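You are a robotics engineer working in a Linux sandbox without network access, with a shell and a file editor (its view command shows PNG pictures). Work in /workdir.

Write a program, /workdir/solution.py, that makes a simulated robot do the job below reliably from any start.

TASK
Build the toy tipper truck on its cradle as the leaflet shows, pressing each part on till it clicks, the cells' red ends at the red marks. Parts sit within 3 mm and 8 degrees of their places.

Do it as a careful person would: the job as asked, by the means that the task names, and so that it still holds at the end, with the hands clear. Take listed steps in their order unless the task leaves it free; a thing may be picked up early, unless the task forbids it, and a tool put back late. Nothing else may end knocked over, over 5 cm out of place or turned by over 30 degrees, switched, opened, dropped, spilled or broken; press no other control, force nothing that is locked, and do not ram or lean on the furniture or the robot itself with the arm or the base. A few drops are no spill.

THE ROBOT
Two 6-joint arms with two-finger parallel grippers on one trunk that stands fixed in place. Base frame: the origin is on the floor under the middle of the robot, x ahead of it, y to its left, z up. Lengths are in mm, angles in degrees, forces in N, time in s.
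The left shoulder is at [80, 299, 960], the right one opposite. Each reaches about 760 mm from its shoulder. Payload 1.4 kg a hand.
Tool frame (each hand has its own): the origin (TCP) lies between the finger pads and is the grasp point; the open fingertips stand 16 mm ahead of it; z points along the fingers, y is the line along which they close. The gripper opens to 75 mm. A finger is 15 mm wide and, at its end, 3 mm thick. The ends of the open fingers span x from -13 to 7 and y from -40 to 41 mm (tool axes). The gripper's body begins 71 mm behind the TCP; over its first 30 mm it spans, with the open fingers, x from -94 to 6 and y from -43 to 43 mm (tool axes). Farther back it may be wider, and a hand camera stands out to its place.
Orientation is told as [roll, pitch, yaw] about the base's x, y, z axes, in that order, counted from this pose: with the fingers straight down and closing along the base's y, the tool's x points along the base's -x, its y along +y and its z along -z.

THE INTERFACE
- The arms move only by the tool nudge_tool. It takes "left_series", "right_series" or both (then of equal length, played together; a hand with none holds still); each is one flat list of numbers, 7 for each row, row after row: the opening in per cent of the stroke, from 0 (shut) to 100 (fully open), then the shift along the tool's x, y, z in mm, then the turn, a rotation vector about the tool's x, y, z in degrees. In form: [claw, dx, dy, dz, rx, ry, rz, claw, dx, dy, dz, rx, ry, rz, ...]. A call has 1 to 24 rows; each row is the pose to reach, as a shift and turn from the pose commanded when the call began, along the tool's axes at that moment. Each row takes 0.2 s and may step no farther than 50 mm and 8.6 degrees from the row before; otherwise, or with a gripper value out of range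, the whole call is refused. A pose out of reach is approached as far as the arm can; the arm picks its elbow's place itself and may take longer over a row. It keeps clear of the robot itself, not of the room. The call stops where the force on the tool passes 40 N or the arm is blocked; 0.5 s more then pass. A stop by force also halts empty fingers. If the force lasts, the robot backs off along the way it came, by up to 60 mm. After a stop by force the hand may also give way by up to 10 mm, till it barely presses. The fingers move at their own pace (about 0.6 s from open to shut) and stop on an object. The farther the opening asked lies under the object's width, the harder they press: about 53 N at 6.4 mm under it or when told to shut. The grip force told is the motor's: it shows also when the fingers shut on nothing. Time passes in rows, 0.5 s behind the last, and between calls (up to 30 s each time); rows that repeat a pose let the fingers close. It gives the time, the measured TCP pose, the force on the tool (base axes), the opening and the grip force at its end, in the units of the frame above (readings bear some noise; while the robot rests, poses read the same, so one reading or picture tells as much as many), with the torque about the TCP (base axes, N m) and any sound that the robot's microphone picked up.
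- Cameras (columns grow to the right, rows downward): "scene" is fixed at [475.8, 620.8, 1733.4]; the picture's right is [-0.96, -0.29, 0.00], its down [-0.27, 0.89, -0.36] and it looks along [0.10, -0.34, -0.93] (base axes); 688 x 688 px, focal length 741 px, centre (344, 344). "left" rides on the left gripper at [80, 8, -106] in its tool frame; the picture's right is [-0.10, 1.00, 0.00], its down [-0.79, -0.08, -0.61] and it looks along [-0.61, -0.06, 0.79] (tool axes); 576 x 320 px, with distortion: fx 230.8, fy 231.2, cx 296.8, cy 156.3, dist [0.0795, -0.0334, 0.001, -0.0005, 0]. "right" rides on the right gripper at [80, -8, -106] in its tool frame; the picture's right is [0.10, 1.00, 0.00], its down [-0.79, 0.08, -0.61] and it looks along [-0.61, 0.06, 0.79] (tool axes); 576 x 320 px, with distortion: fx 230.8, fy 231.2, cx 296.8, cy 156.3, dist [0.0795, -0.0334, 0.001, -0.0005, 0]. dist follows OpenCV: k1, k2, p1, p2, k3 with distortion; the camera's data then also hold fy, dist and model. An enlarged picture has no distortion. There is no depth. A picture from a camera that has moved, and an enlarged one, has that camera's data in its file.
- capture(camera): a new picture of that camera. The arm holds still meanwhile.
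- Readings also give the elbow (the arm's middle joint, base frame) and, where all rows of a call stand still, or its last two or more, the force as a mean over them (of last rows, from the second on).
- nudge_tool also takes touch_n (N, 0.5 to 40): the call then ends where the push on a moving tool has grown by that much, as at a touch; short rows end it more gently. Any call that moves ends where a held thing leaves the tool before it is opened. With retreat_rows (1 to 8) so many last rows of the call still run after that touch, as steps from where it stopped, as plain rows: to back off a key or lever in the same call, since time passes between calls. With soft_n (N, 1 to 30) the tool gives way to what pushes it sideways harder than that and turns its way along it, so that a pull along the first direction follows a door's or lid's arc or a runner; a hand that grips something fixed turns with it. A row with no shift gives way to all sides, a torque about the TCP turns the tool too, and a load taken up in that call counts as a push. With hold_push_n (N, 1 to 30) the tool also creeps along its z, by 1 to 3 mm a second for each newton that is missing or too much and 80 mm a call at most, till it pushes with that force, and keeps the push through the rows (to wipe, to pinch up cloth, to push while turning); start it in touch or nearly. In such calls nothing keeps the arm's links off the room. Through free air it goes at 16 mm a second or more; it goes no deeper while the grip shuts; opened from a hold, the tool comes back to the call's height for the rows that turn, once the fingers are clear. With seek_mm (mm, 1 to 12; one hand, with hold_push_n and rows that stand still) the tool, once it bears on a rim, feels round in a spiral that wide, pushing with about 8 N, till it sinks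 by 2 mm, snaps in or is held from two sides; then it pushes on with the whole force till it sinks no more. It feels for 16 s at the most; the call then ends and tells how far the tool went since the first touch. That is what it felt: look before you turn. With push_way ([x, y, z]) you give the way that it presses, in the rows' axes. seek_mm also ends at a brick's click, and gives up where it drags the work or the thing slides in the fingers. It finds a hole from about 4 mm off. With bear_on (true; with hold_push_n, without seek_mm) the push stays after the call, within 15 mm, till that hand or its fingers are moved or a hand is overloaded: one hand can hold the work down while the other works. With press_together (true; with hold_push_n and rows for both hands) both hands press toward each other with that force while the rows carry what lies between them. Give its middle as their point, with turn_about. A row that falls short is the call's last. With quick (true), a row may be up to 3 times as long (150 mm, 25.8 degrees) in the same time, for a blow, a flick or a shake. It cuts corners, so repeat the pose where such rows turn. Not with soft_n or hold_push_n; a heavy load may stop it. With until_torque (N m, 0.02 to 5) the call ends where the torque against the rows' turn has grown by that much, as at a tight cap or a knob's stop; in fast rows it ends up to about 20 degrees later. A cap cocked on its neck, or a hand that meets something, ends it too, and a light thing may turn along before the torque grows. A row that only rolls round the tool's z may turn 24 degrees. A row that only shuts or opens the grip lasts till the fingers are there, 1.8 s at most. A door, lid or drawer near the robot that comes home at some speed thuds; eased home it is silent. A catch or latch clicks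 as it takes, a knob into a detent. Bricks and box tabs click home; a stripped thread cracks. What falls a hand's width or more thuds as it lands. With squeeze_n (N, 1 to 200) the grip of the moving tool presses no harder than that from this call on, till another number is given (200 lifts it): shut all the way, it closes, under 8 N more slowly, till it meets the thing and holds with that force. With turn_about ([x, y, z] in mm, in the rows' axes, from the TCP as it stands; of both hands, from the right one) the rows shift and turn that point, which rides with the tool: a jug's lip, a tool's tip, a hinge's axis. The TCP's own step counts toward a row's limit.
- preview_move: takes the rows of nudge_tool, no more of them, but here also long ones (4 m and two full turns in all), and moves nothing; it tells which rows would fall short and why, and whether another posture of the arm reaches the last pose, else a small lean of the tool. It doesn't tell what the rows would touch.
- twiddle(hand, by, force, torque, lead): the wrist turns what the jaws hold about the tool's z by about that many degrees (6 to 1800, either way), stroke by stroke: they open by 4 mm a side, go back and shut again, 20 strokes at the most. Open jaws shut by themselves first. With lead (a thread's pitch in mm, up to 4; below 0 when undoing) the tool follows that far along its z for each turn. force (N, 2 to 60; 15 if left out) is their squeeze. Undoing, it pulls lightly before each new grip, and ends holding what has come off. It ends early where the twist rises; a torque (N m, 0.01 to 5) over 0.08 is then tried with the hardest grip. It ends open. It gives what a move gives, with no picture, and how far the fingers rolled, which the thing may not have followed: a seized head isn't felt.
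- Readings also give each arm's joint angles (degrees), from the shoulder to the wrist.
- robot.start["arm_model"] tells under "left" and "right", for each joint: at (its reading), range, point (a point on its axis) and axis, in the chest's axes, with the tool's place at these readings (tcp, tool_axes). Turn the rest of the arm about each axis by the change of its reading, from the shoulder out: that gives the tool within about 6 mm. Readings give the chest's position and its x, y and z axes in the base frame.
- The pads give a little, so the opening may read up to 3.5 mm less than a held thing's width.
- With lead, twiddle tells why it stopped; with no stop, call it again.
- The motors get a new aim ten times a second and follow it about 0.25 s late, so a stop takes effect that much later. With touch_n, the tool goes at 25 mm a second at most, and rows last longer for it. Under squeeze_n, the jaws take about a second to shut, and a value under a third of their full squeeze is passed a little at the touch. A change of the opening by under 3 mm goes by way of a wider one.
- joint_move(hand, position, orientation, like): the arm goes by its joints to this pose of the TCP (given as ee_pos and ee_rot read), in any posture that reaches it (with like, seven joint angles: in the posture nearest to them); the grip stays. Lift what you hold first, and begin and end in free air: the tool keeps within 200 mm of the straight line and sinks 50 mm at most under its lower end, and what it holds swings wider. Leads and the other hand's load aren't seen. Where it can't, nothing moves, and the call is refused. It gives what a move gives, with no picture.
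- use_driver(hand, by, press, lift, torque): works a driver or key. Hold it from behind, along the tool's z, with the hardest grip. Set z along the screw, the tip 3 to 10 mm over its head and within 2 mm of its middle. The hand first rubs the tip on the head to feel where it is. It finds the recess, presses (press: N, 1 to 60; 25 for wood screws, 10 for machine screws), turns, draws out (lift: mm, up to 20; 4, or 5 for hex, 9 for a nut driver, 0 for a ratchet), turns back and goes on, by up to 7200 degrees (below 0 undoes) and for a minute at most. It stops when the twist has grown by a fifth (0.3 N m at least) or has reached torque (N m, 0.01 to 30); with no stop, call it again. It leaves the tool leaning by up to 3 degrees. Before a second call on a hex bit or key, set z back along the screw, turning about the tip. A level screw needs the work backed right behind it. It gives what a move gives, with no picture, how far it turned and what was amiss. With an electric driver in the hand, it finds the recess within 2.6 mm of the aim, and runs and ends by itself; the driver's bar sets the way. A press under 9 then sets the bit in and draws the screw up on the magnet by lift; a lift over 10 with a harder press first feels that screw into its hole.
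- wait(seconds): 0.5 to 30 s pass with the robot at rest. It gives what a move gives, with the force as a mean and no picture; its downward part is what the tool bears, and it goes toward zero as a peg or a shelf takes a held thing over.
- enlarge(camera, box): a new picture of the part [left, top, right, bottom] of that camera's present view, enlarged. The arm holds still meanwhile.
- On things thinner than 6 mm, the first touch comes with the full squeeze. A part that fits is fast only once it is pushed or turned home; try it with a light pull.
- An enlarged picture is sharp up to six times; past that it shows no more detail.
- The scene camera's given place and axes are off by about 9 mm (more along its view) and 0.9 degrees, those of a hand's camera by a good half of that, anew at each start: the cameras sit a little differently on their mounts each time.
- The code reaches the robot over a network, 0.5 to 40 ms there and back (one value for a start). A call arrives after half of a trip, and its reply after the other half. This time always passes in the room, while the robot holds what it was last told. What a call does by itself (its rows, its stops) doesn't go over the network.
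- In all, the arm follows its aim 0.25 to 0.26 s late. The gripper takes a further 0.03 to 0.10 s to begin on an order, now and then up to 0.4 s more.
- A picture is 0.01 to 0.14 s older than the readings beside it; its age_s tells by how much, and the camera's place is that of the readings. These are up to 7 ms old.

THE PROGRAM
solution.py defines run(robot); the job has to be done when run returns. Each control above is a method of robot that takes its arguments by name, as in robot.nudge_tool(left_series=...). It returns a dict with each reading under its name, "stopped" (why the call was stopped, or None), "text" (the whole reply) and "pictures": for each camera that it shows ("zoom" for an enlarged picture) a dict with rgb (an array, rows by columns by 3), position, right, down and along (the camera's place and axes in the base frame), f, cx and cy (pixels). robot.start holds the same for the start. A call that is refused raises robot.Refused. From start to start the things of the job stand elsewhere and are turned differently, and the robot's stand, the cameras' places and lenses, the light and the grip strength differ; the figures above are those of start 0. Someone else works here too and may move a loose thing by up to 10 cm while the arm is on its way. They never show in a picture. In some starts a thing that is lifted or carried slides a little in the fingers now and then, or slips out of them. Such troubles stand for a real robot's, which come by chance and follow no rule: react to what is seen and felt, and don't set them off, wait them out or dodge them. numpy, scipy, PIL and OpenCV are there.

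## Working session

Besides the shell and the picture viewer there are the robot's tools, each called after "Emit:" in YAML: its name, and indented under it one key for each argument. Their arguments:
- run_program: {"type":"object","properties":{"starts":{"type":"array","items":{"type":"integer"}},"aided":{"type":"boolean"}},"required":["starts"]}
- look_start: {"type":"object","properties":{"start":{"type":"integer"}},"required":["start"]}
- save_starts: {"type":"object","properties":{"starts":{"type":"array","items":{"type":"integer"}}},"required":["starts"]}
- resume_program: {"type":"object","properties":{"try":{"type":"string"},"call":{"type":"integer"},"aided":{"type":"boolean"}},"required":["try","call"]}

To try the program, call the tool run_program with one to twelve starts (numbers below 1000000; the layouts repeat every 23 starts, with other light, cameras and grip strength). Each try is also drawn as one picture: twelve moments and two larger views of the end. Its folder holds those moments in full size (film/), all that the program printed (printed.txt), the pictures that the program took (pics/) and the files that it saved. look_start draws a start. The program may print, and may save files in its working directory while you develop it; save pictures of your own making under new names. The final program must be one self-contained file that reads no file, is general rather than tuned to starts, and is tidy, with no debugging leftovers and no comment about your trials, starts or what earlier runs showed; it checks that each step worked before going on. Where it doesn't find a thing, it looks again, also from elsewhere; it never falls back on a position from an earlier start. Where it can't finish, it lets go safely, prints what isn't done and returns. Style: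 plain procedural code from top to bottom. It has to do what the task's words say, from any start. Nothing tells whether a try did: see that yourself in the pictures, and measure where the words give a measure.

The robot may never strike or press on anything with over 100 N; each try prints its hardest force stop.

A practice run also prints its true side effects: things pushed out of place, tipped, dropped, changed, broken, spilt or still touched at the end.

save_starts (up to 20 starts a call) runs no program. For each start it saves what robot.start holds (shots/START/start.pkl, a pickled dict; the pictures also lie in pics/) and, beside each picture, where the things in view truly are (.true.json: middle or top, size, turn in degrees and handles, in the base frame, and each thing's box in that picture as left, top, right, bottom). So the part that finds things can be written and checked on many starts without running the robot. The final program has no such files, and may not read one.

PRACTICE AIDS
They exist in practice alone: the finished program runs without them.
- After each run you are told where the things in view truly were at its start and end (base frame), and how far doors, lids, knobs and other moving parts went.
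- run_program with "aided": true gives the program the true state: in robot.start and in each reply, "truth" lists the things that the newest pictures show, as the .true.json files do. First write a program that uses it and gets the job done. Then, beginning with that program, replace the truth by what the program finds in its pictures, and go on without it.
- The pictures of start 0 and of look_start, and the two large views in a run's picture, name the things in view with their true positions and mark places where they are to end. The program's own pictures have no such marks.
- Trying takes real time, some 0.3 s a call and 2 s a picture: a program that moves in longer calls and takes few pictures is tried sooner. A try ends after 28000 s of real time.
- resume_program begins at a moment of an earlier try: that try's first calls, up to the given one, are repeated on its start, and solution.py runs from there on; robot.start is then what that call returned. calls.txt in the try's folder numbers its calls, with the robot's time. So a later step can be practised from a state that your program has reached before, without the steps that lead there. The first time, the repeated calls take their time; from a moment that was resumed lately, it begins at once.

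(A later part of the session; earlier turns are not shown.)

```bash
cd /workdir && cat src/3_see.py src/4_arm.py
```

```text
# ---------------------------------------------------------------- fitting shapes to pictures

BINS = 12


def find_edges(rgb):
    """Sub-pixel edge points of a picture, the angles of their normals and their strengths."""
    image = cv2.GaussianBlur(rgb.astype(np.float32), (0, 0), 1.0)
    gx, gy = (cv2.Sobel(image, -1, dx, 1 - dx) / 8 for dx in (1, 0))
    xx, xy, yy = (cv2.GaussianBlur(m.mean(2), (0, 0), 0.6) for m in (gx * gx, gx * gy, gy * gy))
    angle = np.arctan2(2 * xy, xx - yy) / 2
    strength = np.sqrt(np.hypot(xx - yy, 2 * xy))
    floor = np.maximum(2.2 * np.percentile(strength, 40), 0.5 + 0.007 * image.mean(2))
    rows, cols = np.indices(strength.shape, np.float32)
    nx, ny = np.cos(angle), np.sin(angle)
    ahead, behind = (cv2.remap(strength, cols + s * nx, rows + s * ny, cv2.INTER_LINEAR) for s in (1, -1))
    ridge = (strength > floor) & (strength > ahead) & (strength >= behind)
    ridge[:2] = ridge[-2:] = ridge[:, :2] = ridge[:, -2:] = False
    off = (ahead - behind)[ridge] / (2 * (2 * strength - ahead - behind)[ridge])
    places = np.c_[cols[ridge] + off * nx[ridge], rows[ridge] + off * ny[ridge]] + 0.5
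    return places, angle[ridge], (strength / floor)[ridge]


def edge_keys(pixels, angles):
    return np.c_[pixels, 4 * np.cos(2 * angles), 4 * np.sin(2 * angles)]


def make_view(picture):
    places, angles, strengths = find_edges(picture["rgb"])
    return SimpleNamespace(rgb=picture["rgb"], size=np.array(picture["rgb"].shape[1::-1]), f=picture["f"],
                           centre=np.array([picture["cx"], picture["cy"]]),
                           pose=from_axes(*(picture[k] for k in ("position", "right", "down", "along"))),
                           places=places, angles=angles, strengths=strengths,
                           tree=cKDTree(edge_keys(places, angles)), blockers=[], maps={})


def project(view, points):
    local = apply(inv(view.pose), points)
    return view.centre + view.f * local[..., :2] / np.maximum(local[..., 2:], 1)


def cells_of(view, pixels):
    """Rows and columns of pixels; those outside the picture fall on its rim."""
    return tuple(pixels[..., k].clip(0, view.size[k] - 1).astype(int) for k in (1, 0))


def colour_map(view, colour):
    if colour not in view.maps:
        hsv = cv2.cvtColor(cv2.GaussianBlur(view.rgb.astype(np.float32) / 255, (0, 0), 0.8), cv2.COLOR_RGB2HSV)
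        hsv[..., 0] = (hsv[..., 0] + 60) % 360 - 60
        mask = ((hsv >= COLOURS[colour][::2]) & (hsv <= np.add(COLOURS[colour][1::2], 0.001))).all(2)
        mask[[0, -1]] = mask[:, [0, -1]] = False
        view.maps[colour] = mask
    return view.maps[colour]


def edge_map(view, width):
    """For each direction, how much nearer each pixel is to such an edge than its surroundings are."""
    if width not in view.maps:
        layers = []
        for k in range(BINS):
            near = abs(wrap(view.angles - k * np.pi / BINS, np.pi)) < 0.27
            layer = 0
            for least in (1, 3):
                free = np.ones(view.rgb.shape[:2], np.uint8)
                free[cells_of(view, view.places[near & (view.strengths > least)])] = 0
                distance = np.minimum(cv2.distanceTransform(free, cv2.DIST_L2, 3), 10 * width)
                layer = layer + np.exp(-0.5 * (distance / width) ** 2) / 2
            layer -= 0.7 * cv2.blur(layer, (int(8 * width) + 9,) * 2)
            layer[[0, -1]] = layer[:, [0, -1]] = 0
            layers.append(layer)
        view.maps[width] = np.array(layers)
    return view.maps[width]


def in_sight(view, points, blockers):
    """The numbers of the points that lie in the picture and behind none of the blockers."""
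    pixels = project(view, points)
    keep = np.flatnonzero(((pixels > 3) & (pixels < view.size - 3)).all(1))
    for form, place in blockers:
        keep = keep[~hidden(apply(inv(place), points[keep]), apply(inv(place), view.pose[:3, 3]), form)]
    return keep


def visible_edges(form, pose, view):
    """Points about 4 pixels apart on the edges that a view shows, and their directions (shape's frame)."""
    points, along = edge_points(form, apply(inv(pose), view.pose[:3, 3]), 4 / view.f)
    keep = in_sight(view, apply(pose, points), view.blockers + [(form, pose)])
    return points[keep], along[keep]


def image_edges(view, points, along):
    """Pixels of edge points and the angles of their edges' normals in the picture."""
    pixels = project(view, points)
    tangent = project(view, points + 0.1 * along) - pixels
    return pixels, np.arctan2(tangent[..., 0], -tangent[..., 1])


def match_edges(view, pixels, angles):
    """For each edge point: its normal, the miss along it to the nearest like edge of the picture, and how
    far off that edge is. An edge of the picture counts only for the nearest of two that run side by side."""
    normals = np.c_[np.cos(angles), np.sin(angles)]
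    keys = edge_keys(pixels, angles)
    apart, index = view.tree.query(keys)
    miss = ((view.places[index] - pixels) * normals).sum(1)
    hits = pixels + normals * miss[:, None]
    rivals = cKDTree(keys).query(edge_keys(hits, angles), k=4)[1].clip(0, len(keys) - 1)
    offset = hits[:, None] - pixels[rivals]
    across = abs((offset * normals[rivals]).sum(2))
    beside = (length(offset) ** 2 - across ** 2 < 7) & (abs(np.cos(angles[rivals] - angles[:, None])) > 0.95)
    taken = (beside & (across + 0.3 < abs(miss)[:, None])).any(1)
    return normals, miss, np.where(taken, 99, apart)


def pixel_rates(view, place, state, points):
    pixels = project(view, apply(place(state), points))
    return np.stack([(project(view, apply(place(state + 0.01 * e), points)) - pixels) / 0.01
                     for e in np.eye(len(state))], -1)


def direction_bins(angles):
    return np.rint(angles * BINS / np.pi).astype(int) % BINS


def search(place, count, sights):
    """The best states of a swarm that narrows down on maps of the pictures' edges."""
    rng, start, seen = np.random.default_rng(0), np.zeros(count), []
    pose = place(start)
    for form, view in sights:
        points, along = visible_edges(form, pose, view)
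        some = rng.permutation(len(points))[:350]
        pixels, angles = image_edges(view, apply(pose, points[some]), along[some] @ pose[:3, :3].T)
        seen.append((view, pixels, pixel_rates(view, place, start, points[some]), direction_bins(angles)))
    rates = np.vstack([s[2] for s in seen]).reshape(-1, count)
    if len(rates) < 20:
        return []
    sensitivity = rates.T @ rates / len(rates)
    swarm = rng.normal(size=(3000, count)) * 1.2
    for width in [w for w in (8, 5, 3) if w ** 2 < np.trace(sensitivity)] + [2, 1.3]:
        score = -1.5 * (swarm ** 2).sum(1)
        for view, pixels, rate, bins in seen:
            moved = pixels + (swarm @ rate.reshape(-1, count).T).reshape(len(swarm), -1, 2)
            score += edge_map(view, width)[(bins, *cells_of(view, moved))].sum(1)
        best = swarm[np.argsort(-score)[:100]]
        spread = np.linalg.cholesky(np.linalg.inv(sensitivity / (0.5 * width) ** 2 + 4 * np.eye(count)))
        swarm = np.vstack([best, np.repeat(best, 12, 0) + rng.normal(size=(1200, count)) @ spread.T])
    chosen = []
    for state in best:
        if all((state - other) @ sensitivity @ (state - other) > 4 for other in chosen):
            chosen.append(state)
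    return chosen[:3]


def refine(place, state, sights):
    """Least squares on the distances to the pictures' edges."""
    for widths in ((2.5, 2, 1.5, 1.2), (1.2, 1, 0.8, 0.8, 0.8)):
        seen = [(view, *visible_edges(form, place(state), view)) for form, view in sights]
        for width in widths:
            information, pull, found, pose = np.eye(len(state)), -state, np.zeros(0), place(state)
            for view, points, along in (s for s in seen if len(s[1]) > 4):
                pixels, angles = image_edges(view, apply(pose, points), along @ pose[:3, :3].T)
                normals, miss, apart = match_edges(view, pixels, angles)
                rates = np.einsum("ni,nik->nk", normals, pixel_rates(view, place, state, points))
                scale = view.f / length(apply(pose, points) - view.pose[:3, 3])
                width_here = width * np.maximum(1, 0.4 * scale)
                fits = (apart < 2 + 2 * width_here) / (1 + (miss / width_here) ** 2) ** 2
                weight = fits / (0.6 + (0.6 * scale) ** 2)
                information += (rates.T * weight) @ rates
                pull = pull + rates.T @ (weight * miss)
                found = np.r_[found, fits * (apart < 2 + width_here)]
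            state = state + np.linalg.solve(information, pull)
    return SimpleNamespace(pose=place(state), state=state, information=information, count=len(found),
                           share=(found.sum() - 0.5 * state @ state) / max(len(found), 30))


def fit(sights, pose, spread, pivot=None):
    """Fit one pose to pairs of a shape and a view. spread: how far it may be off along and about the pivot's axes,
    as six figures or as the columns of a matrix. The result's share tells how much of its edges is there."""
    pivot = pose if pivot is None else pivot
    axes = spread if np.ndim(spread) == 2 else np.diag(spread)[:, np.array(spread) > 0]
    rest = inv(pivot) @ pose

    def place(state):
        return pivot @ from_six(axes @ state) @ rest

    starts = [np.zeros(axes.shape[1])] + search(place, axes.shape[1], sights)
    return max((refine(place, state, sights) for state in starts), key=lambda result: result.share)


def colour_share(view, name, pose):
    """How many of a thing's coloured spots show, less how much of its main colour lies all round it."""
    colours, points = zip(*KINDS[name].spots)
    pixels = project(view, apply(pose, points))
    shown = [colour_map(view, colours[k])[cells_of(view, pixels[k])]
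             for k in in_sight(view, apply(pose, points), view.blockers)]
    outline = cv2.convexHull(project(view, apply(pose, KINDS[name].form.corners)).astype(np.float32))[:, 0]
    outward = outline - outline.mean(0)
    around = outline + outward / length(outward)[:, None] * 5 * view.f / length((pose - view.pose)[:3, 3])
    return np.sum(shown) / max(len(shown), 1) - 0.7 * colour_map(view, colours[0])[cells_of(view, around)].mean()


def detect(view, name, places, count=1):
    """The likeliest poses of a kind of thing that rests on the table near any of these places, with scores."""
    thing = KINDS[name]
    colours, spots = zip(*thing.spots)
    places = places + [0, 0, thing.rest]
    places = places[colour_map(view, colours[0])[cells_of(view, project(view, places + spots[0]))]]
    above = np.array([0.01, 0.01, 2000.0])
    points, along = edge_points(thing.form, above, 0.0005)
    some = np.random.default_rng(0).permutation(np.flatnonzero(~hidden(points, above, thing.form)))[:90]
    rated = []
    for angle in np.arange(0, thing.period, 7.5):
        turned = turn(z=angle)
        shown = np.mean([colour_map(view, colour)[cells_of(view, project(view, places + spot))]
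                         for colour, spot in zip(colours, apply(turned, spots))], 0)
        likely = shown > 0.62
        pixels, angles = image_edges(view, places[likely, None] + apply(turned, points[some]), apply(turned, along[some]))
        score = edge_map(view, 2)[(direction_bins(angles), *cells_of(view, pixels))].mean(1) + 0.5 * shown[likely]
        rated.append(np.c_[score, places[likely], np.full(len(score), angle)])
    rated, results = np.vstack(rated), []
    while len(rated) and len(results) < 5 + 2 * count:
        best = rated[rated[:, 0].argmax()]
        rated = rated[(length(rated[:, 1:3] - best[1:3]) > 14) | (abs(wrap(rated[:, 4] - best[4], thing.period)) > 50)]
        result = fit([(thing.form, view)], shift(*best[1:4]) @ turn(z=best[4]), (3, 3, 0, 0, 0, 5 * (thing.period > 1)))
        results.append((result.share + colour_share(view, name, result.pose), result.pose))
    chosen = []
    for score, pose in sorted(results, key=lambda result: -result[0]):
        if all(length((pose - other)[:2, 3]) > 13 for _, other in chosen):
            chosen.append((score, pose))
    return chosen


# ---------------------------------------------------------------- the arm

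JOINTS = [0, 1, 3, 4, 5, 6]
STIFFNESS = np.array([80, 80, 80, 10, 10, 10])  # N m for each radian
SLIDING = np.array([0.2, 0.95, 0.7, 0.55, 0.33, 0.3])  # how far friction holds a moving joint behind its command
STICKING = np.array([0.3, 1.2, 1.25, 0.9, 0.5, 0.45])  # and a resting one
STROKE = 75
DOWN = np.array([0.0, 0, -1])


class Trouble(Exception):
    """A step went otherwise than it should."""


def make_arm(start, side):
    model = start["arm_model"][side]
    chest = np.subtract(start[side + "_ee_pos"], model["tcp"])
    points, axes = np.array(model["point"])[JOINTS] + chest, np.array(model["axis"])[JOINTS]
    axes /= length(axes)[:, None]
    twists = np.zeros((6, 4, 4))
    twists[:, :3, :3], twists[:, :3, 3] = np.cross(np.eye(3), axes[:, None]), np.cross(points, axes)
    return SimpleNamespace(points=points, axes=axes, twists=twists, at=np.array(model["at"])[JOINTS],
                           limits=np.array(model["range"])[JOINTS].T,
                           tool=from_axes(model["tcp"] + chest, *model["tool_axes"]))


def forward(arm, joints):
    """Tool poses in the base frame for joint angles, and how the tool shifts and turns with each joint."""
    angles = np.radians(joints - arm.at)[..., None, None]
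    links = np.eye(4) + np.sin(angles) * arm.twists + (1 - np.cos(angles)) * (arm.twists @ arm.twists)
    for k in range(1, 6):
        links[..., k, :, :] = links[..., k - 1, :, :] @ links[..., k, :, :]
    poses = links[..., 5, :, :] @ arm.tool
    axes, points = ((links[..., :3, :3] @ v[..., None])[..., 0] for v in (arm.axes, arm.points))
    levers = poses[..., None, :3, 3] - points - links[..., :3, 3]
    return poses, np.swapaxes(np.concatenate([np.radians(np.cross(axes, levers)), axes], -1), -1, -2)


def solve(arm, goals, joints):
    """Joint angles for tool poses in the base frame, and how far they keep from the joints' ends."""
    weights = np.array([1, 1, 1, 3, 3, 3])
    joints = np.broadcast_to(joints, goals.shape[:-2] + (6,))
    for _ in range(22):
        poses, rates = forward(arm, joints)
        miss, rates = gap(goals, poses) * weights, rates * weights[:, None]
        if length(miss).max() < 0.01:
            break
        across = np.swapaxes(rates, -1, -2)
        step = np.linalg.solve(across @ rates + 0.02 * np.eye(6), across @ miss[..., None])[..., 0]
        joints = joints + step * np.minimum(1, 30 / abs(step).max(-1, keepdims=True).clip(1e-9))
        joints[..., 2], joints[..., 5] = joints[..., 2].clip(18), wrap(joints[..., 5])
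    room = np.minimum(joints - arm.limits[0] - [0, 0, 20, 0, 8, 0], arm.limits[1] - [0, 0, 0, 0, 8, 0] - joints)
    return joints, np.where(length(miss) < 0.1, room.min(-1), -99)


def tool_pose(job, joints=None, errors=None):
    """Where the tool truly is. errors: of the six joint readings, of the base's pose and of the tool's."""
    errors = job.errors if errors is None else errors
    read = forward(job.arm, (job.joints if joints is None else joints) + errors[:6])[0]
    return from_six(errors[6:12]) @ job.base @ read @ from_six(errors[12:])


def reach(job, goals, near=None):
    """The joint readings at which the tool truly has these poses, and the room left in the joints."""
    goals = inv(from_six(job.errors[6:12]) @ job.base) @ goals @ inv(from_six(job.errors[12:]))
    if near is None:
        near = np.tile([0.0, 40, 70, 40, 90, 0], goals.shape[:-2] + (1,))
        outward = goals[..., :3, 3] - 150 * goals[..., :3, 2] - job.arm.points[0]
        near[..., 0] = -np.degrees(np.arctan2(outward[..., 1], outward[..., 0]))
    joints, room = solve(job.arm, goals, near)
    return joints - job.errors[:6], room


def take_readings(job, reply):
    read = shift(*reply["left_ee_pos"]) @ turn(*reply["left_ee_rot"]) @ turn(y=180)
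    joints = np.array(reply["left_joint angles"])[JOINTS]
    job.joints = solve(job.arm, read, joints)[0] if abs(joints[2] - 14) > 8 else joints
    job.width, job.reply = reply["left_width"], reply
    job.force = job.base[:3, :3] @ reply.get("left_mean force", reply["left_wrist_force"])


def send(job, commands, **options):
    """Play joint commands as rows, with more rows put in where the steps are long."""
    rows = []
    for last, command in zip([job.command] + list(commands), commands):
        step = to_six(inv(forward(job.arm, last)[0]) @ forward(job.arm, command)[0])
        count = int(max(length(step[:3]) / 35, length(step[3:]) / 6.5, abs(command - last).max() / 6)) + 1
        rows += list(np.linspace(last, command, count + 1)[1:].clip(job.arm.limits[0] + 1, job.arm.limits[1] - 1))
    for first in range(0, len(rows), 20):
        part = np.array(rows[first:first + 20])
        steps = to_six(inv(forward(job.arm, job.command)[0]) @ forward(job.arm, part)[0])
        series = np.c_[np.full(len(part), np.clip(100 * job.opening / STROKE, 0, 100)), steps]
        take_readings(job, job.robot.nudge_tool(left_series=series.ravel().tolist(), **options))
        job.command = part[-1]
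        check_reply(job)


def check_reply(job):
    job.clicked = job.clicked or "snap" in job.reply["text"]
    if job.reply["stopped"]:
        job.command = job.joints
    if job.held and ("left the tool" in str(job.reply["stopped"]) or job.width < job.held_width / 3):
        name, job.held = job.held.name, None
        raise Trouble(f"the {name} left the fingers")
    if job.reply["stopped"]:
        raise Trouble(job.reply["stopped"])


def jump(job, joints):
    """Go to joint angles through free air. Afterwards the commanded pose is known exactly."""
    pose = forward(job.arm, joints)[0] @ turn(y=180)
    angles = Rotation.from_matrix(pose[:3, :3]).as_euler("xyz", degrees=True)
    take_readings(job, job.robot.joint_move(hand="left", position=pose[:3, 3].tolist(), orientation=angles.tolist(),
                                            like=np.insert(joints, 2, 0).tolist()))
    job.command = joints
    check_reply(job)


def leads(job, path):
    """How far the commands must run ahead of a path for the joints to follow it in spite of friction."""
    lead, result = (job.command - job.joints).clip(-STICKING, STICKING), []
    turned = job.joints
    for joints in path:
        moving = abs(joints - turned) > 0.04
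        lead = np.where(moving, np.sign(joints - turned) * SLIDING, lead)
        turned = np.where(moving, joints, turned)
        result.append(lead)
    return np.array(result)


def follow(job, path, **options):
    send(job, path + leads(job, path), **options)


def line(job, start, goal, near, step):
    """Joint angles along the straight way from one tool pose to another."""
    way = to_six(inv(start) @ goal)
    count = int(max(length(way[:3]), 4 * length(way[3:])) / step) + 1
    return reach(job, np.array([start @ from_six(way * (k + 1) / count) for k in range(count)]), near)


def glide(job, goal):
    follow(job, line(job, tool_pose(job), goal, job.joints, 10)[0])


def settle(job, goal, way, across, along):
    """Come to a pose along a way, anew and with a corrected lead till it is met that well across and along it.
    Gives the lead of the commands over the joints."""
    path = line(job, shift(*-26 * way) @ goal, goal, job.joints, 7)[0]
    moving = abs(path[-1] - path[0]) > 1.5 * SLIDING
    lead = 0.7 * SLIDING * np.sign(path[-1] - path[0])
    for gain in (0.7, 0.5, 0.4, 0.3, 0.3, 0.3, 0.3, 0.3):
        miss = path[-1] - job.joints
        resting = np.where(abs(miss) > 0.2 * SLIDING, np.sign(miss) * SLIDING, (job.command - job.joints).clip(-SLIDING, SLIDING))
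        lead = np.where(moving, lead, resting)
        send(job, np.vstack([path[0], path]) + lead)
        miss = gap(goal, tool_pose(job))[:3]
        if length(np.cross(miss, way)) < across and abs(miss @ way) < along:
            break
        lead = lead + gain * (path[-1] - job.joints)
        across, along = across * 1.1, along * 1.1
    return lead


def jaws(job, opening, **options):
    job.opening = opening
    send(job, [job.command], **options)


def push_lead(job, joints, force):
    """How far the commands must run ahead of the soft joints for the tool to push with a force."""
    rates = np.degrees(forward(job.arm, joints)[1][:3]) / 1000
    return np.degrees(rates.T @ job.base[:3, :3].T @ force / STIFFNESS)
```

```bash
cd /workdir && cat src/5_look.py src/6_plan.py
```

```text
# ---------------------------------------------------------------- looking with the hand's camera

BODY = box(-94, 8, -65, 65, -120, -60)


def joined(things):
    return shape([apply(thing.pose, solid) for thing in things for solid in KINDS[thing.name].form.solids])


def truck(job):
    return [thing for thing in job.things if thing.fitted]


def hand_view(job, points, leave_out=()):
    """An enlarged picture from the hand's camera that takes in these points, and what hides things in it."""
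    lens, tool = job.robot.start["pictures"]["left"], tool_pose(job)
    size = np.array(lens["rgb"].shape[1::-1])
    local = apply(inv(tool @ job.eye), points)
    pixels = ([lens["cx"], lens["cy"]] + 1.03 * lens["f"] * local[:, :2] / local[:, 2:].clip(20)).clip(0, size)
    half = size * np.clip(((np.ptp(pixels, axis=0) + 30) / size).max(), 0.3, 1) / 2
    middle = ((pixels.min(0) + pixels.max(0)) / 2).clip(half, size - half)
    frame = np.r_[middle - half, middle + half].round().astype(int).tolist()
    view = make_view(job.robot.enlarge(camera="left", box=frame)["pictures"]["zoom"])
    view.pose = tool @ job.eye
    if job.held:
        job.held.pose = tool @ job.in_hand
    view.things = [(thing, (KINDS[thing.name].form, thing.pose)) for thing in job.things]
    view.hand = (shape(finger_solids(job.width) + carriage_solids(job.width) + [BODY]), tool)
    return block(view, leave_out)


def block(view, leave_out):
    view.blockers = [view.hand] + [blocker for thing, blocker in view.things if all(thing is not t for t in leave_out)]
    return view


def calibrate_eye(job):
    """Find how the camera sits on the hand from how the fingers show in it."""
    sights = []
    for opening in (STROKE, 45, 22):
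        jaws(job, opening)
        view = hand_view(job, apply(tool_pose(job), box(-10, 10, -opening / 2 - 8, opening / 2 + 8, -25, 22)))
        view.pose, view.blockers = job.eye, []
        sights.append((shape(finger_solids(job.width)), view))
    result = fit(sights, np.eye(4), (7, 5, 7, 0.4, 0.4, 0.4))
    if result.share > 0.3:
        job.eye = inv(result.pose) @ job.eye
    return result.share > 0.3


def locate_hand(job, view):
    """Correct the arm's errors by how the cradle and the truck show in a view (a Kalman step)."""
    tool = tool_pose(job)
    pivot = shift(*tool[:3, 3])
    job.doubt += np.diag(np.r_[np.full(6, 0.1), np.zeros(12)] ** 2)
    rates = np.transpose([gap(tool, tool_pose(job, errors=job.errors + 0.01 * e)) / 0.01 for e in np.eye(18)])
    spread = np.linalg.cholesky(rates @ job.doubt @ rates.T)
    result = fit([(joined(truck(job)), block(view, truck(job)))], np.eye(4), spread, pivot)
    if result.share < 0.22:
        return False
    gain = job.doubt @ rates.T @ inv(spread).T
    job.errors = job.errors + gain @ result.state
    job.doubt -= gain @ (np.eye(6) - inv(result.information)) @ gain.T
    view.pose, view.hand = tool_pose(job) @ job.eye, (view.hand[0], tool_pose(job))
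    if job.held:
        job.held.pose[:] = tool_pose(job) @ job.in_hand
    return True


def corners(things, margin=0):
    """The corners of boxes round things."""
    return np.vstack([apply(t.pose, box(*np.c_[KINDS[t.name].low - margin, KINDS[t.name].high + margin].ravel()))
                      for t in things])


def locate_truck(job, view):
    """Correct the arm's errors, and follow the truck through the play that it has in the cradle."""
    if not locate_hand(job, view):
        raise Trouble("the truck doesn't show as it should")
    parts = truck(job)[1:]
    if parts:
        result = fit([(joined(parts), block(view, parts))], np.eye(4), (0.5, 0.5, 0, 0, 0, 0.3), parts[0].pose)
        for part in parts:
            part.pose[:] = result.pose @ part.pose


def locate(view, thing, spread, pivot=None):
    return fit([(KINDS[thing.name].form, block(view, [thing]))], thing.pose, spread, pivot)


def locate_held(job, view):
    """Find how the held thing lies between the fingers; it may have slid or turned there."""
    tool = tool_pose(job)
    for spread in ((2, 0.6, 2, 1, 3, 1), (6, 0.8, 6, 2, 14, 2)):
        result = locate(view, job.held, spread, tool @ shift(z=8))
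        if result.share > 0.42:
            break
    if result.share < 0.25:
        raise Trouble(f"the {job.held.name} doesn't show in the fingers")
    job.held.pose[:] = result.pose
    job.in_hand = inv(tool) @ result.pose


# ---------------------------------------------------------------- keeping clear

FINGER_SKIN = np.vstack([skin(finger_solids(0)[:1], 3), skin(finger_solids(0)[1:2], 7), skin(carriage_solids(0)[:1], 14)])
BODY_SKIN = skin([BODY, box(-80, -10, -35, 35, -200, -120)], 16)
CAMERA_SKIN = skin([box(-13, 13, -13, 13, -27, 0)], 7)
TABLE = np.array([0, 0, 1, 0])
LEAFLET = np.array([0, -0.866, 0.5, 54])  # the plane that the leaflet leans behind


def hand_skin(job, width):
    finger = FINGER_SKIN + [0, width / 2, 0]
    return np.vstack([finger, finger * [1, -1, 1], BODY_SKIN, apply(job.eye, CAMERA_SKIN)])


def clearance(tools, points, things, most=20, planes=(TABLE, LEAFLET)):
    """For each tool pose, how far points that ride on the tool keep from table, leaflet and things."""
    least = np.full(len(tools), float(most))
    for plane in planes:
        local = plane @ tools
        least = np.minimum(least, (local[:, :3] @ points.T).min(1) + local[:, 3])
    for thing in things:
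        form = KINDS[thing.name].form
        middle = (form.corners.min(0) + form.corners.max(0)) / 2
        radius = length(form.corners - middle).max() + most
        poses = inv(thing.pose) @ tools
        centres = apply(inv(poses), [middle])[:, 0]
        pose, point = np.nonzero((centres ** 2).sum(1)[:, None] - 2 * centres @ points.T + (points ** 2).sum(1) < radius ** 2)
        local = np.einsum("nij,nj->ni", poses[pose, :3, :3], points[point]) + poses[pose, :3, 3]
        np.minimum.at(least, pose, distance(local, form, most))
    return least


def others(job, *things):
    return [thing for thing in job.things if all(thing is not t for t in things)]


def raised(job, joints, height):
    """Joint angles that have the tool higher, and leaning more if they must."""
    for lean in (0, 6, 12, 20, 30):
        tool = tool_pose(job, joints)
        axis = np.cross(tool[:3, 3] - apply(job.base, job.arm.points[0]), [0, 0, 1])
        goal = shift(*tool[:3, 3] + [0, 0, height]) @ from_six(np.r_[0, 0, 0, lean * axis / length(axis)]) @ shift(*-tool[:3, 3]) @ tool
        higher, room = reach(job, goal, joints)
        if room > 1:
            return higher
    return joints - [0, height / 9, 0, 0, 0, 0]


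def travel(job, goal):
    """Go to joint angles, by as low a way as keeps the hand and what it holds clear of everything."""
    points = hand_skin(job, job.width)
    if job.held:
        points = np.vstack([points, apply(job.in_hand, KINDS[job.held.name].skin)])
    heights = (0, 30, 60, 100, 150)
    ups, downs = ([raised(job, joints, h) if h else joints for h in heights] for joints in (job.joints, goal))
    ways = []
    for up, down in sorted(np.ndindex(5, 5), key=sum):
        corners = [job.joints, ups[up], downs[down], goal]
        legs = [np.linspace(a, b, int(length((b - a) * [10, 9, 7, 4, 4, 2]) / 18) + 2)[1:]
                for a, b in zip(corners, corners[1:]) if abs(a - b).max() > 0.01]
        tools = tool_pose(job, np.vstack([job.joints] + legs))
        clear = clearance(tools, points, others(job, job.held))
        wanted = np.minimum(16, np.minimum(*(clear[k] - 3 + 0.2 * length((tools - tools[k])[:, :3, 3]) for k in (0, -1))))
        ways.append(((clear - wanted).min(), legs))
        if ways[-1][0] >= 0:
            break
    for leg in max(ways, key=lambda way: way[0])[1]:
        follow(job, np.vstack([leg[1:-1:2], leg[-1]]))
    jump(job, job.joints)


def hand_pose(anchor, azimuth, tilt, roll=0):
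    """The tool pose that has the fingertips' lower corner at the anchor. The fingers lean from straight down
    by tilt toward the azimuth, and that plane is rolled about the azimuth's line."""
    return shift(*anchor) @ turn(z=azimuth) @ turn(x=roll) @ turn(y=180 - tilt) @ shift(-6.5, 0, -16)


def grips(name):
    """Ways to hold a kind of thing: the tool's poses in its frame, the widths between the pads and demerits."""
    def ways(width, anchors, azimuths, tilts, best, rolls=(0,), demerit=0.0):
        return [(turn(z=azimuth) @ hand_pose((-back, side, height), 0, tilt, roll), width,
                 demerit + abs(tilt - best) / 25 + abs(roll) / 10 + k / 5)
                for k, (back, side, height) in enumerate(anchors)
                for azimuth in azimuths for tilt in range(tilts[0], tilts[1] + 1, 4) for roll in rolls]

    table = dict(
        chassis=lambda: ways(54, [(50, 0, 8)], [180], (10, 54), 24) + ways(54, [(10, 0, 6)], [0], (0, 48), 20, demerit=1),
        axle=lambda: ways(30, [(6, 0, 8.5)], [0, 180], (20, 52), 28),
        gearbox=lambda: ways(26, [(-1, 0, 12.5), (3, 0, 12.5)], [180], (0, 56), 36) + ways(26, [(6, 0, 12.5)], [0], (0, 48), 20),
        cell=lambda: ways(14, [(5, 0, -3.5)], [0, 180], (-12, 48), 24),
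        cover=lambda: ways(54, [(6, 0, 9)], [0, 180], (10, 58), 30),
        wheel=lambda: ways(44, [(4, 0, -5), (8, 0, -5), (0, 0, -5)], [90, -90], (12, 60), 32),
        cab=lambda: ways(52, [(4, 0, 30)], [180, 0], (10, 66), 34),
        bed=lambda: ways(58, [(back, 0, 14) for back in (0, 20, 40)], [180], (10, 62), 34)
        + ways(3, [(back, -59.5, 28) for back in (5, 18)], [90], (10, 66), 30, demerit=4),
        beacon=lambda: ways(16, [(3, 0, 4)], range(-45, 46, 15), (12, 64), 28))
    return [np.array(column) for column in zip(*table[name]())]


def rate(job, thing, tools, widths, spare, way=DOWN, force=0):
    """A mark in mm for how well the hand can hold a thing at these tool poses, having come along a way."""
    joints, room = reach(job, tools)
    for k in np.flatnonzero(room > 0) if force else ():
        pushing = joints[k] + push_lead(job, joints[k], force * way)
        room[k] = min(room[k], (pushing - job.arm.limits[0]).min(), (job.arm.limits[1] - pushing).min())
    marks = np.minimum(room, 8)
    for width in set(widths):
        points = hand_skin(job, min(width + spare, STROKE))
        for back in (0, 14):
            some = np.flatnonzero((widths == width) & (marks > -4))
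            clear = clearance(shift(*-back * way) @ tools[some], points, others(job, thing), 8)
            marks[some] = np.minimum(marks[some], clear)
    return marks


def merit(*marks):
    """One figure for several marks: the least counts most, and little is gained past 3 mm."""
    return np.minimum(np.min(np.broadcast_arrays(*marks), 0), 3) + 0.05 * sum(marks)


def seat_pose(seat, offset=np.eye(4)):
    """Where a part is to be; an offset is taken about its origin, along the axes of what it sits on."""
    return seat.on.pose @ shift(*seat.place) @ offset @ turn(z=seat.angle)


def rate_seats(job, thing, seats, poses, widths):
    """A mark for each seat and each grip."""
    return np.array([rate(job, thing, seat_pose(seat) @ poses, widths, 3, seat.way, 19) for seat in seats])


def resting_places(job, thing):
    """Free places to set a thing down: the holders of its kind, or spots on the table where parts lay."""
    obstacles = others(job, thing)
    if KINDS[thing.name].rest:
        places = [other.home @ turn(z=angle) for other in job.things if other.name == thing.name for angle in (0, 180)]
        obstacles = [other for other in obstacles if other.name != "holder"]
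    else:
        spots = [other.home[:2, 3] for other in job.things[1:] if not KINDS[other.name].rest and other.name != "holder"]
        spots.sort(key=lambda spot: length(spot - apply(job.base, job.arm.points[0])[:2]))
        places = [shift(*spot) @ turn(z=angle) for spot in spots[:4] for angle in range(0, 360, 12)]
    places = np.array(places)
    free = clearance(places, KINDS[thing.name].skin, obstacles, 12, [LEAFLET])
    return places[free >= free.max() - 3]


def staging(job, thing, seats, poses, widths):
    """For each of these grips, the merit and the pose of the best place to set the thing down,
    from where it can be taken anew for a seat."""
    next_poses, next_widths, demerits = grips(thing.name)
    seated = rate_seats(job, thing, seats, next_poses, next_widths).max(0)
    places = resting_places(job, thing)
    again = np.max([merit(rate(job, thing, places @ next_poses[k], next_widths[[k] * len(places)], 12), seated[k])
                    - demerits[k] for k in np.argsort(demerits - merit(seated))[:4]], 0)
    places, again = (values[again > again.max() - 1.5] for values in (places, again))
    merits = np.array([again + merit(rate(job, thing, places @ pose, np.full(len(places), width), 12))
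                       for pose, width in zip(poses, widths)])
    return merits.max(1), places[merits.argmax(1)]


def choose_grip(job, thing, seats):
    """The best grip for a thing where it lies, its width, and whether it also serves at a seat."""
    poses, widths, demerits = grips(thing.name)
    here = rate(job, thing, thing.pose @ poses, widths, 12)
    seated = rate_seats(job, thing, seats, poses, widths).max(0)
    direct = merit(here, seated) - demerits
    best = direct.argmax()
    if min(here[best], seated[best]) > 0.5 and direct[best] > (merit(8, seated) - demerits).max() - 2:
        return poses[best], widths[best], True
    if here.max() < -2:
        raise Trouble(f"the hand can't get at the {thing.name}")
    some = np.flatnonzero(here > min(here.max() - 0.7, 3))
    some = some[::len(some) // 12 + 1]
    best = some[(merit(here[some]) - 0.5 * demerits[some] + staging(job, thing, seats, poses[some], widths[some])[0]).argmax()]
    return poses[best], widths[best], False
```

```bash
cd /workdir && cat src/8_job.py; cat build.py dev/wrap.py dev/x1.py dev/x3.py dev/r.py lg.sh m.sh
```

```text
# ---------------------------------------------------------------- handling the parts

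FORCES = (3, 6, 10, 14, 19)


def seat(on, place, depth, angle=0, way=DOWN, entry=((np.eye(4), (0, 0, 0)),)):
    """depth: how far the part goes in. entry: the offsets from the seat that it passes, and the forces there."""
    return SimpleNamespace(on=on, place=place, depth=depth, angle=angle, way=np.array(way, float), entry=entry)


def seats_for(job, name):
    """The free seats for a kind of part, as the leaflet shows them."""
    on = {thing.name: thing for thing in truck(job)}
    chassis = on.get("chassis")
    low_end_first = [(shift(-3, 0, 4) @ turn(y=8), (0, 0, -1)), (shift(1, 0, 3) @ turn(y=8), (2, 0, -2)),
                     (shift(1, 0, 3) @ turn(y=8), (5, 0, -2)), (np.eye(4), (4, 0, -3))]
    seats = dict(
        chassis=[seat(on["cradle"], (0, 0, 40), 7)],
        axle=[seat(chassis, (60, 0, 3), 10, angle) for angle in (0, 180)],
        gearbox=[seat(chassis, (-62, 0, 3), 10)],
        cell=[seat(chassis, (10.5, y, 16), 7, angle, entry=low_end_first) for y, angle in ((-10.6, 0), (10.6, 180))],
        cover=[seat(chassis, (10.5, 0, 7), 10, angle, entry=[(shift(0.7), (0, 0, 0))]) for angle in (0, 180)],
        wheel=[seat(chassis, (x, 37 * side, 10), 10, 90 + 90 * side, (0, -side, 0)) for x in (60, -62) for side in (-1, 1)],
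        cab=[seat(chassis, (64, 0, 18), 7)],
        bed=[seat(chassis, (-28, 0, 28), 7)],
        beacon=[seat(on.get("cab"), (-5, 0, 50), 6, 125)])[name]
    return [s for s in seats if all(length((seat_pose(s) - t.pose)[:3, 3]) > 5 for t in truck(job) if t.name == name)]


def find(job, thing):
    """Look at a loose thing with the hand's camera and tell how far it lies from where it was thought to be."""
    view = hand_view(job, corners([thing], 14))
    result = locate(view, thing, (6, 6, 2.5, 0.8, 0.8, 4 * (KINDS[thing.name].period > 1)))
    if result.share < 0.33:
        thing.lost = True
        raise Trouble(f"the {thing.name} isn't where it was")
    if thing.name == "wheel":
        turned = fit([(KINDS["wheel"].form, view)], result.pose @ turn(z=180), (1, 1, 1, 0.5, 0, 0.5))
        result = max(result, turned, key=lambda option: option.share)
    moved = gap(result.pose, thing.pose)
    thing.pose = result.pose
    return max(length(moved[:3]), length(moved[3:]))


def pick(job, thing, grip, width):
    """Take a thing up. Gives False where it lies so far off that the grip has to be chosen anew."""
    height = corners([thing])[:, 2].max() - apply(thing.pose @ grip, [6.5, 0, 16])[2]
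    jaws(job, min(width + 16, STROKE))
    travel(job, raised(job, reach(job, thing.pose @ grip)[0], height + 22))
    if find(job, thing) > 14:
        return False
    glide(job, shift(z=height + 8) @ thing.pose @ grip)
    for _ in range(3):
        settle(job, thing.pose @ grip, DOWN, 1.5, 1.5)
        if find(job, thing) > 14:
            raise Trouble(f"the {thing.name} was moved")
        if length(gap(thing.pose @ grip, tool_pose(job))[:3]) < 2.6:
            break
    jaws(job, 0, squeeze_n=50)
    if not width - 4 < job.width < width + 3 or job.width < 0.6:
        raise Trouble(f"the fingers didn't close on the {thing.name}")
    if not thing.taken:
        thing.home, thing.taken = thing.pose.copy(), True
    job.in_hand = from_six(to_six(inv(tool_pose(job)) @ thing.pose @ grip) * [1, 0, 1, 0, 1, 0]) @ inv(grip)
    job.held, job.held_width = thing, job.width
    follow(job, [raised(job, job.joints, 25)])
    locate_held(job, hand_view(job, corners([thing], 8) + [0, 0, 25]))
    return True


def let_go(job, spare):
    """Ease off, open the fingers by so much and lift the hand away."""
    send(job, [job.joints])
    job.held = None
    jaws(job, job.width + spare)
    follow(job, [raised(job, job.joints, height) for height in (10, 20, 30, 40)])


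def press(job, goal, lead, force):
    joints = reach(job, goal, job.joints)[0]
    send(job, [joints + lead + push_lead(job, joints, np.array(force, float))])


def go_in(job, start, goal, lead):
    send(job, line(job, start, goal, job.joints, 4)[0] + lead)


def set_down(job, place):
    thing = job.held
    travel(job, reach(job, shift(z=25) @ place @ inv(job.in_hand))[0])
    locate_held(job, hand_view(job, apply(tool_pose(job) @ job.in_hand @ inv(thing.pose), corners([thing], 8))))
    goal = place @ inv(job.in_hand)
    lead = settle(job, shift(z=9) @ goal, DOWN, 1.2, 3.5)
    go_in(job, shift(z=9) @ goal, goal, lead)
    press(job, goal, lead, 2 * DOWN)
    thing.pose = place.copy()
    let_go(job, 14)


def offer(job, seat):
    """Bring the held part to just before its seat, by eye. Gives that tool pose and the lead that met it."""
    def before(distance):
        return shift(*-seat.way * (seat.depth + distance)) @ seat_pose(seat, seat.entry[0][0]) @ inv(job.in_hand)

    travel(job, reach(job, before(18))[0])
    locate_truck(job, hand_view(job, corners(truck(job))))
    lead = None
    for allowed in (0, 0.9, 1.0, 1.2, 1.4, 99):
        near = corners([job.held], 8)
        view = hand_view(job, np.vstack([near, apply(seat_pose(seat) @ inv(job.held.pose), near)]))
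        locate_held(job, view)
        locate_truck(job, block(view, []))
        miss = gap(before(5), tool_pose(job))
        if length(np.cross(miss[:3], seat.way)) < allowed and length(miss[3:]) < 2 * allowed:
            break
        lead = settle(job, before(5), seat.way, 0.7, 3.5)
    return before(5), lead


def press_home(job, seat):
    """Put the held part in its seat and press, harder and harder, till it clicks."""
    start, lead = offer(job, seat)
    goals = [seat_pose(seat, offset) @ inv(job.in_hand) for offset, _ in seat.entry]
    job.clicked = False
    go_in(job, start, goals[0], lead)
    for goal, (_, force) in zip(goals, seat.entry):
        if any(force):
            press(job, goal, lead, force)
    for force in FORCES[:2] if job.held.name == "chassis" else FORCES:
        if not job.clicked:
            press(job, goals[-1], lead, force * seat.way + DOWN * 0.1 * force)


def how_far_out(job, seat):
    """How far the held part, as the picture shows it, stands off its seat."""
    tool = tool_pose(job)
    view = hand_view(job, corners([job.held], 25))
    seen = fit([(joined(truck(job)), block(view, truck(job)))], np.eye(4), (4, 4, 4, 1.2, 1.2, 1.2), shift(*tool[:3, 3]))
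    return length((job.held.pose - seen.pose @ seat_pose(seat))[:3, 3])


def poke(job, thing):
    """Press on the top of a part that lies in its seat, with the shut fingertips."""
    place = apply(thing.pose, [0, 0, KINDS[thing.name].high[2]])
    tools = np.array([hand_pose(place, azimuth, tilt) for azimuth in range(90, 181, 30) for tilt in range(20, 60, 10)])
    goal = tools[(rate(job, thing, tools, np.zeros(len(tools)), 0, DOWN, 19) + 3 * length(tools[:, :2, 2]) * -1).argmax()]
    jaws(job, 0)
    travel(job, reach(job, shift(z=22) @ goal)[0])
    lead = settle(job, shift(z=7) @ goal, DOWN, 1.5, 3.5)
    go_in(job, shift(z=7) @ goal, goal, lead)
    for force in FORCES:
        if not job.clicked:
            press(job, goal, lead, force * DOWN)
    let_go(job, 0)


def sits(job, thing, seat):
    """Whether a look shows the part in its seat. Its pose becomes the one that is seen."""
    jaws(job, STROKE)
    thing.pose = seat_pose(seat)
    locate_truck(job, hand_view(job, corners(truck(job) + [thing])))
    thing.pose = seat_pose(seat)
    result = locate(hand_view(job, corners([thing], 15)), thing, (3, 3, 3, 3, 3, 3))
    off = gap(result.pose, thing.pose)
    thing.pose = result.pose
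    return result.share > 0.25 and length(off[:3]) < 2.5 and length(off[3:]) < (2.5 if thing.name == "chassis" else 8)


def recover(job):
    """After trouble: free the hand and lift it."""
    if not job.held:
        job.opening = min(job.width + 10, STROKE)
        send(job, [job.joints])
    follow(job, [raised(job, job.joints, height) for height in (15, 30, 45)])
    jump(job, job.joints)


def mount(job, thing):
    """Fit one part to the truck, with as many tries as it takes, within reason."""
    final, misses, troubled = False, 0, False
    for _ in range(30):
        try:
            if troubled:
                troubled = False
                recover(job)
            if thing.lost:
                survey(job)
            seats = seats_for(job, thing.name)
            if not job.held:
                grip, width, final = choose_grip(job, thing, seats)
                misses = 0
                if not pick(job, thing, grip, width):
                    continue
            held = inv(job.in_hand)[None], np.array([job.held_width])
            marks = rate_seats(job, thing, seats, *held)[:, 0]
            if not final or marks.max() < -1.5 or misses >= 6:
                set_down(job, staging(job, thing, seats, *held)[1][0])
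                continue
            seat = seats[marks.argmax()]
            press_home(job, seat)
            if not job.clicked and how_far_out(job, seat) > 3:
                misses += 1
                glide(job, shift(*-seat.way * (seat.depth + 12)) @ tool_pose(job))
                continue
            let_go(job, 4 if thing.name == "cell" else 10)
            if sits(job, thing, seat) and not job.clicked and thing.name != "chassis":
                poke(job, thing)
                sits(job, thing, seat)
            if job.clicked or (thing.name == "chassis" and sits(job, thing, seat)):
                thing.pose, thing.fitted = thing.pose if thing.name == "chassis" else seat_pose(seat), True
                return True
        except Trouble as trouble:
            print(f"{thing.name}: {trouble}")
            troubled = True
    return False


import sys,glob
src=''.join(open(f).read() for f in sorted(glob.glob('/workdir/src/*.py')))
if len(sys.argv)>1:
    src+='\n\n'+open('/workdir/dev/wrap.py').read()+'\n'
    for a in sys.argv[1:]: src+=(open(a).read() if a.endswith('.py') else a)+'\n'
open('/workdir/solution.py','w').write(src.rstrip()+'\n')
compile(src,'s','exec')
import pickle,time,os,copy
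np.set_printoptions(suppress=True,precision=1,linewidth=220)
WB0=shift(601,175.8,748)@turn(z=-135)
DEV=SimpleNamespace(calls=0,pics=0,job=None,overlays=True,verbose=True,last=None,t0=time.time(),truth=None,log=[])
class Proxy:
    def __init__(s,r): s.r=r;s.start=r.start;s.Refused=r.Refused
    def __getattr__(s,n):
        def f(**k):
            DEV.calls+=1;o=getattr(s.r,n)(**k)
            if 'truth' in o: DEV.truth=o['truth']
            t=[l for l in o['text'].split('\n') if not l.startswith(('left_','right_','clock','chest','left joints','right joints','truth','stops so far'))]
            if n not in('enlarge','capture') and (t or o['stopped']): print(f'  [{DEV.calls}]',(' | '.join(t) or o['stopped'])[:400])
            return o
        return f
def overlay(view,items,name,gamma=.7):
    im=(255*(view.rgb/255.)**gamma).astype(np.uint8)
    for form,pose in items:
        p,a=visible_edges(form,pose,view)
        if len(p)<5: continue
        px,an=image_edges(view,apply(pose,p),a@pose[:3,:3].T);n,m,ap=match_edges(view,px,an)
        for q,ok in zip(px,(abs(m)<1)&(ap<2.5)):
            x,y=int(q[0]),int(q[1]);im[y:y+2,x:x+2]=(0,255,0) if ok else (255,0,255)
    cv2.putText(im,name,(4,14),0,.5,(255,255,0),1);cv2.imwrite(name.split()[0]+'.jpg',im[...,::-1])
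_fit=fit
def fit(sights,pose,spread,pivot=None):
    import sys
    t=time.time();r=_fit(sights,pose,spread,pivot);who=sys._getframe(1).f_code.co_name
    if who!='detect':
        DEV.pics+=1;d=gap(r.pose@inv(pose)@(pose if pivot is None else pivot),pose if pivot is None else pivot)
        if DEV.verbose: print(f'  o{DEV.pics:03d} {who} share {r.share:.2f} n {r.count} d {d} {time.time()-t:.1f}s')
        if DEV.overlays: overlay(sights[-1][1],[(sights[-1][0],r.pose)],f'o{DEV.pics:03d} {who} {r.share:.2f}')
    return r
def true_pose(t):
    n=t['name'].split()[-1];K=KINDS[n]
    p=shift(*apply(inv(WB0),t['centre']))@turn(z=t['yaw']+135)@shift(*-(K.low+K.high)/2)
    return n,p
def show_truth(job,*names):
    DEV.calls+=1;T=job.robot.r.capture(camera='scene').get('truth',[])
    for t in T:
        if t['name'].split()[-1] not in KINDS: continue
        n,p=true_pose(t)
        if n in names: print('  TRUE',n,p[:3,3],wrap(t['yaw']+135),'tilt',t['tilt'])
def snap(job,name,pt=None,w=115):
    c=job.robot.start['pictures']['scene'];d=apply(WB0,tool_pose(job)[:3,3] if pt is None else pt)-c['position']
    x,y=c['cx']+c['f']*(d@c['right'])/(d@c['along']),c['cy']+c['f']*(d@c['down'])/(d@c['along'])
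    cv2.imwrite(name+'.jpg',job.robot.enlarge(camera='scene',box=[int(x-w/2),int(y-w/2),int(x+w/2),int(y+w/2)])['pictures']['zoom']['rgb'][...,::-1])
def checkpoint(job,name):
    r=job.robot;job.robot=None;pickle.dump((job,r.start,DEV.calls,DEV.pics),open(f'ck_{name}.pkl','wb'));job.robot=r
    print(f'== CK {name} call {DEV.calls} clock {job.reply["clock"]} real {time.time()-DEV.t0:.0f}')
def restore(robot,path):
    job,start,DEV.calls,DEV.pics=pickle.load(open('/workdir/runs/'+path,'rb'));job.robot=Proxy(robot);job.robot.start=start
    return job
def aided_things(T):
    out=[SimpleNamespace(name='cradle',pose=np.eye(4),fitted=True)]
    for t in T:
        if t['name'].split()[-1] not in KINDS: continue
        n,p=true_pose(t);p[2,3]=KINDS[n].rest;out.append(SimpleNamespace(name=n,pose=p,fitted=False))
    return out
def new_thing(name,pose,fitted=False): return SimpleNamespace(name=name,pose=pose,home=pose.copy(),fitted=fitted,taken=False,lost=False)
def survey(job):
    if hasattr(job,'eye') and job.things: travel(job,solve(job.arm,shift(150,520,1000)@turn(z=60)@turn(y=180),job.joints)[0])
    T=[true_pose(t) for t in job.robot.capture(camera='scene')['truth'] if t['name'].split()[-1] in KINDS]
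    if not job.things:
        job.things=[new_thing('cradle',np.eye(4),True)]+[new_thing(n,p) for n,p in T]
        for t in list(job.things):
            t.pose[2,3]=KINDS[t.name].rest;t.home=t.pose.copy()
            if KINDS[t.name].rest: job.things.append(new_thing('holder',shift(*t.pose[:2,3])))
    for t in job.things:
        if t.lost:
            c=[p for n,p in T if n==t.name and all(length((p-o.pose)[:3,3])>6 for o in job.things if o is not t and o.name==n)]
            t.pose=min(c,key=lambda p:length((p-t.pose)[:3,3]));t.lost=False;print('  refound',t.name,to_six(t.pose))
        if t.name=='beacon' and not t.fitted: d=t.pose[:3,3]-apply(job.base,job.arm.points[0]);t.pose=shift(*t.pose[:3,3])@turn(z=np.degrees(np.arctan2(d[1],d[0])))
def begin(robot):
    robot=Proxy(robot);arm=make_arm(robot.start,'left')
    job=SimpleNamespace(robot=robot,arm=arm,base=inv(WB0),errors=np.zeros(18),opening=STROKE,held=None,in_hand=None,things=[],clicked=False,
        doubt=np.diag(np.r_[[1,1.5,1.5,1.5,1.5,1.5],[10,10,10,.3,.3,1],[2,2,2,.5,.5,.5]]**2))
    take_readings(job,robot.start);job.command=job.joints
    lens=robot.start['pictures']['left'];job.eye=inv(forward(arm,job.joints)[0])@from_axes(*(lens[k] for k in("position","right","down","along")))
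    r=robot.start;R=shift(*r['right_ee_pos'])@turn(*r['right_ee_rot'])@turn(y=180);d=to_six(inv(R)@shift(260,-250,1020)@turn(y=180))
    robot.nudge_tool(right_series=[float(x) for k in range(1,8) for x in [100,*d*k/7]])
    jump(job,solve(arm,shift(150,520,1000)@turn(z=60)@turn(y=180),job.joints)[0])
    survey(job)
    travel(job,reach(job,hand_pose((20,0,140),90,40))[0]);print('eye',calibrate_eye(job),job.eye[:3,3])
    for p in (hand_pose((0,-10,95),110,25),hand_pose((-30,0,100),180,35),hand_pose((40,-30,90),75,40)):
        q,room=reach(job,p);travel(job,q)
        locate_hand(job,hand_view(job,KINDS['cradle'].form.corners))
    return job
def part(job,n,k=0): return [t for t in job.things if t.name==n][k]
def traced(name,after):
    f=globals()[name]
    def g(job,*a,**k):
        n=DEV.calls;t=time.time();r=f(job,*a,**k);s=after(job,r,DEV.calls-n,*a)
        if s: print(f' {name}[{DEV.calls}]',s,f'{time.time()-t:.0f}s' if time.time()-t>8 else '')
        return r
    globals()[name]=g
def gdesc(G):
    z=G[:3,2];y=G[:3,1];az=np.degrees(np.arctan2(-y[0],y[1]));return f'N {apply(G,[6.5,0,16])} az {az:.0f} tilt {np.degrees(np.arctan2(z[0]*np.cos(np.radians(az))+z[1]*np.sin(np.radians(az)),-z[2])):.0f}'
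traced('choose_grip',lambda job,r,n,t,s:f'{t.name} at {t.pose[:3,3]} h {heading(t.pose):.0f}: {gdesc(r[0])} final {r[2]}')
traced('pick',lambda job,r,n,t,G,w:f'{r} width {job.width} '+(f'in hand {to_six(job.in_hand@G)}' if r else ''))
traced('set_down',lambda job,r,n,p:f'{p[:3,3]} h {heading(p):.0f}')
traced('offer',lambda job,r,n,s:f'{n} calls miss {gap(r[0],tool_pose(job))} q {job.joints}')
traced('press',lambda job,r,n,g,l,f:DEV.verbose and f'F {np.array(f)} off {-gap(g,tool_pose(job))} read {job.force}')
traced('press_home',lambda job,r,n,s:f'clicked {job.clicked} read {job.force}')
traced('how_far_out',lambda job,r,n,s:f'{r:.1f}')
traced('poke',lambda job,r,n,s:f'clicked {job.clicked}')
traced('sits',lambda job,r,n,t,s:f'{r} {gap(t.pose,seat_pose(s))}')
def true_rel(job,name):
    DEV.calls+=1;T=[(true_pose(t),t['tilt']) for t in job.robot.r.capture(camera='scene').get('truth',[]) if t['name'].split()[-1] in KINDS]
    c=[(p,k) for (n,p),k in T if n=='chassis']
    if c: print('  TRUE chassis',to_six(c[0][0])[[0,1,2,5]],c[0][1],[(n,str(to_six(inv(c[0][0])@p)[[0,1,2,5]]),k) for (n,p),k in T if n==name and p[2,3]>35])
ORDER=['chassis','axle','gearbox','cell','cover','wheel','cab','bed','beacon']
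def build(job,names=ORDER):
    for name in names:
        for k,t in enumerate([t for t in job.things if t.name==name]):
            if not t.fitted:
                ok=mount(job,t);true_rel(job,name);checkpoint(job,f'{name}{k}')
                if not ok: print('FAILED',name);return
def run(robot):
    DEV.verbose=False;job=begin(robot);checkpoint(job,'cal');DEV.verbose=True
    travel(job,reach(job,hand_pose((110,-10,90),90,30))[0]);hand_view(job,box(60,190,70,90,10,70))
    build(job)
#!/bin/bash
# lg.sh RUN [from pattern] [lines]
grep -v -E "^  o[0-9]+ |^ press\[" /workdir/runs/$1/printed.txt | sed -n "/${2:-.}/,\$p" | head -${3:-60} | sed 's/  */ /g' | cut -c1-170
#!/bin/bash
# m.sh RUN cols scale files...
r=$1;c=$2;s=$3;shift 3;fs=();for f in "$@"; do fs+=($(ls /workdir/runs/$r/$f*)); done
python3 /workdir/mont.py /workdir/v/a.png $c $s "${fs[@]}"
```

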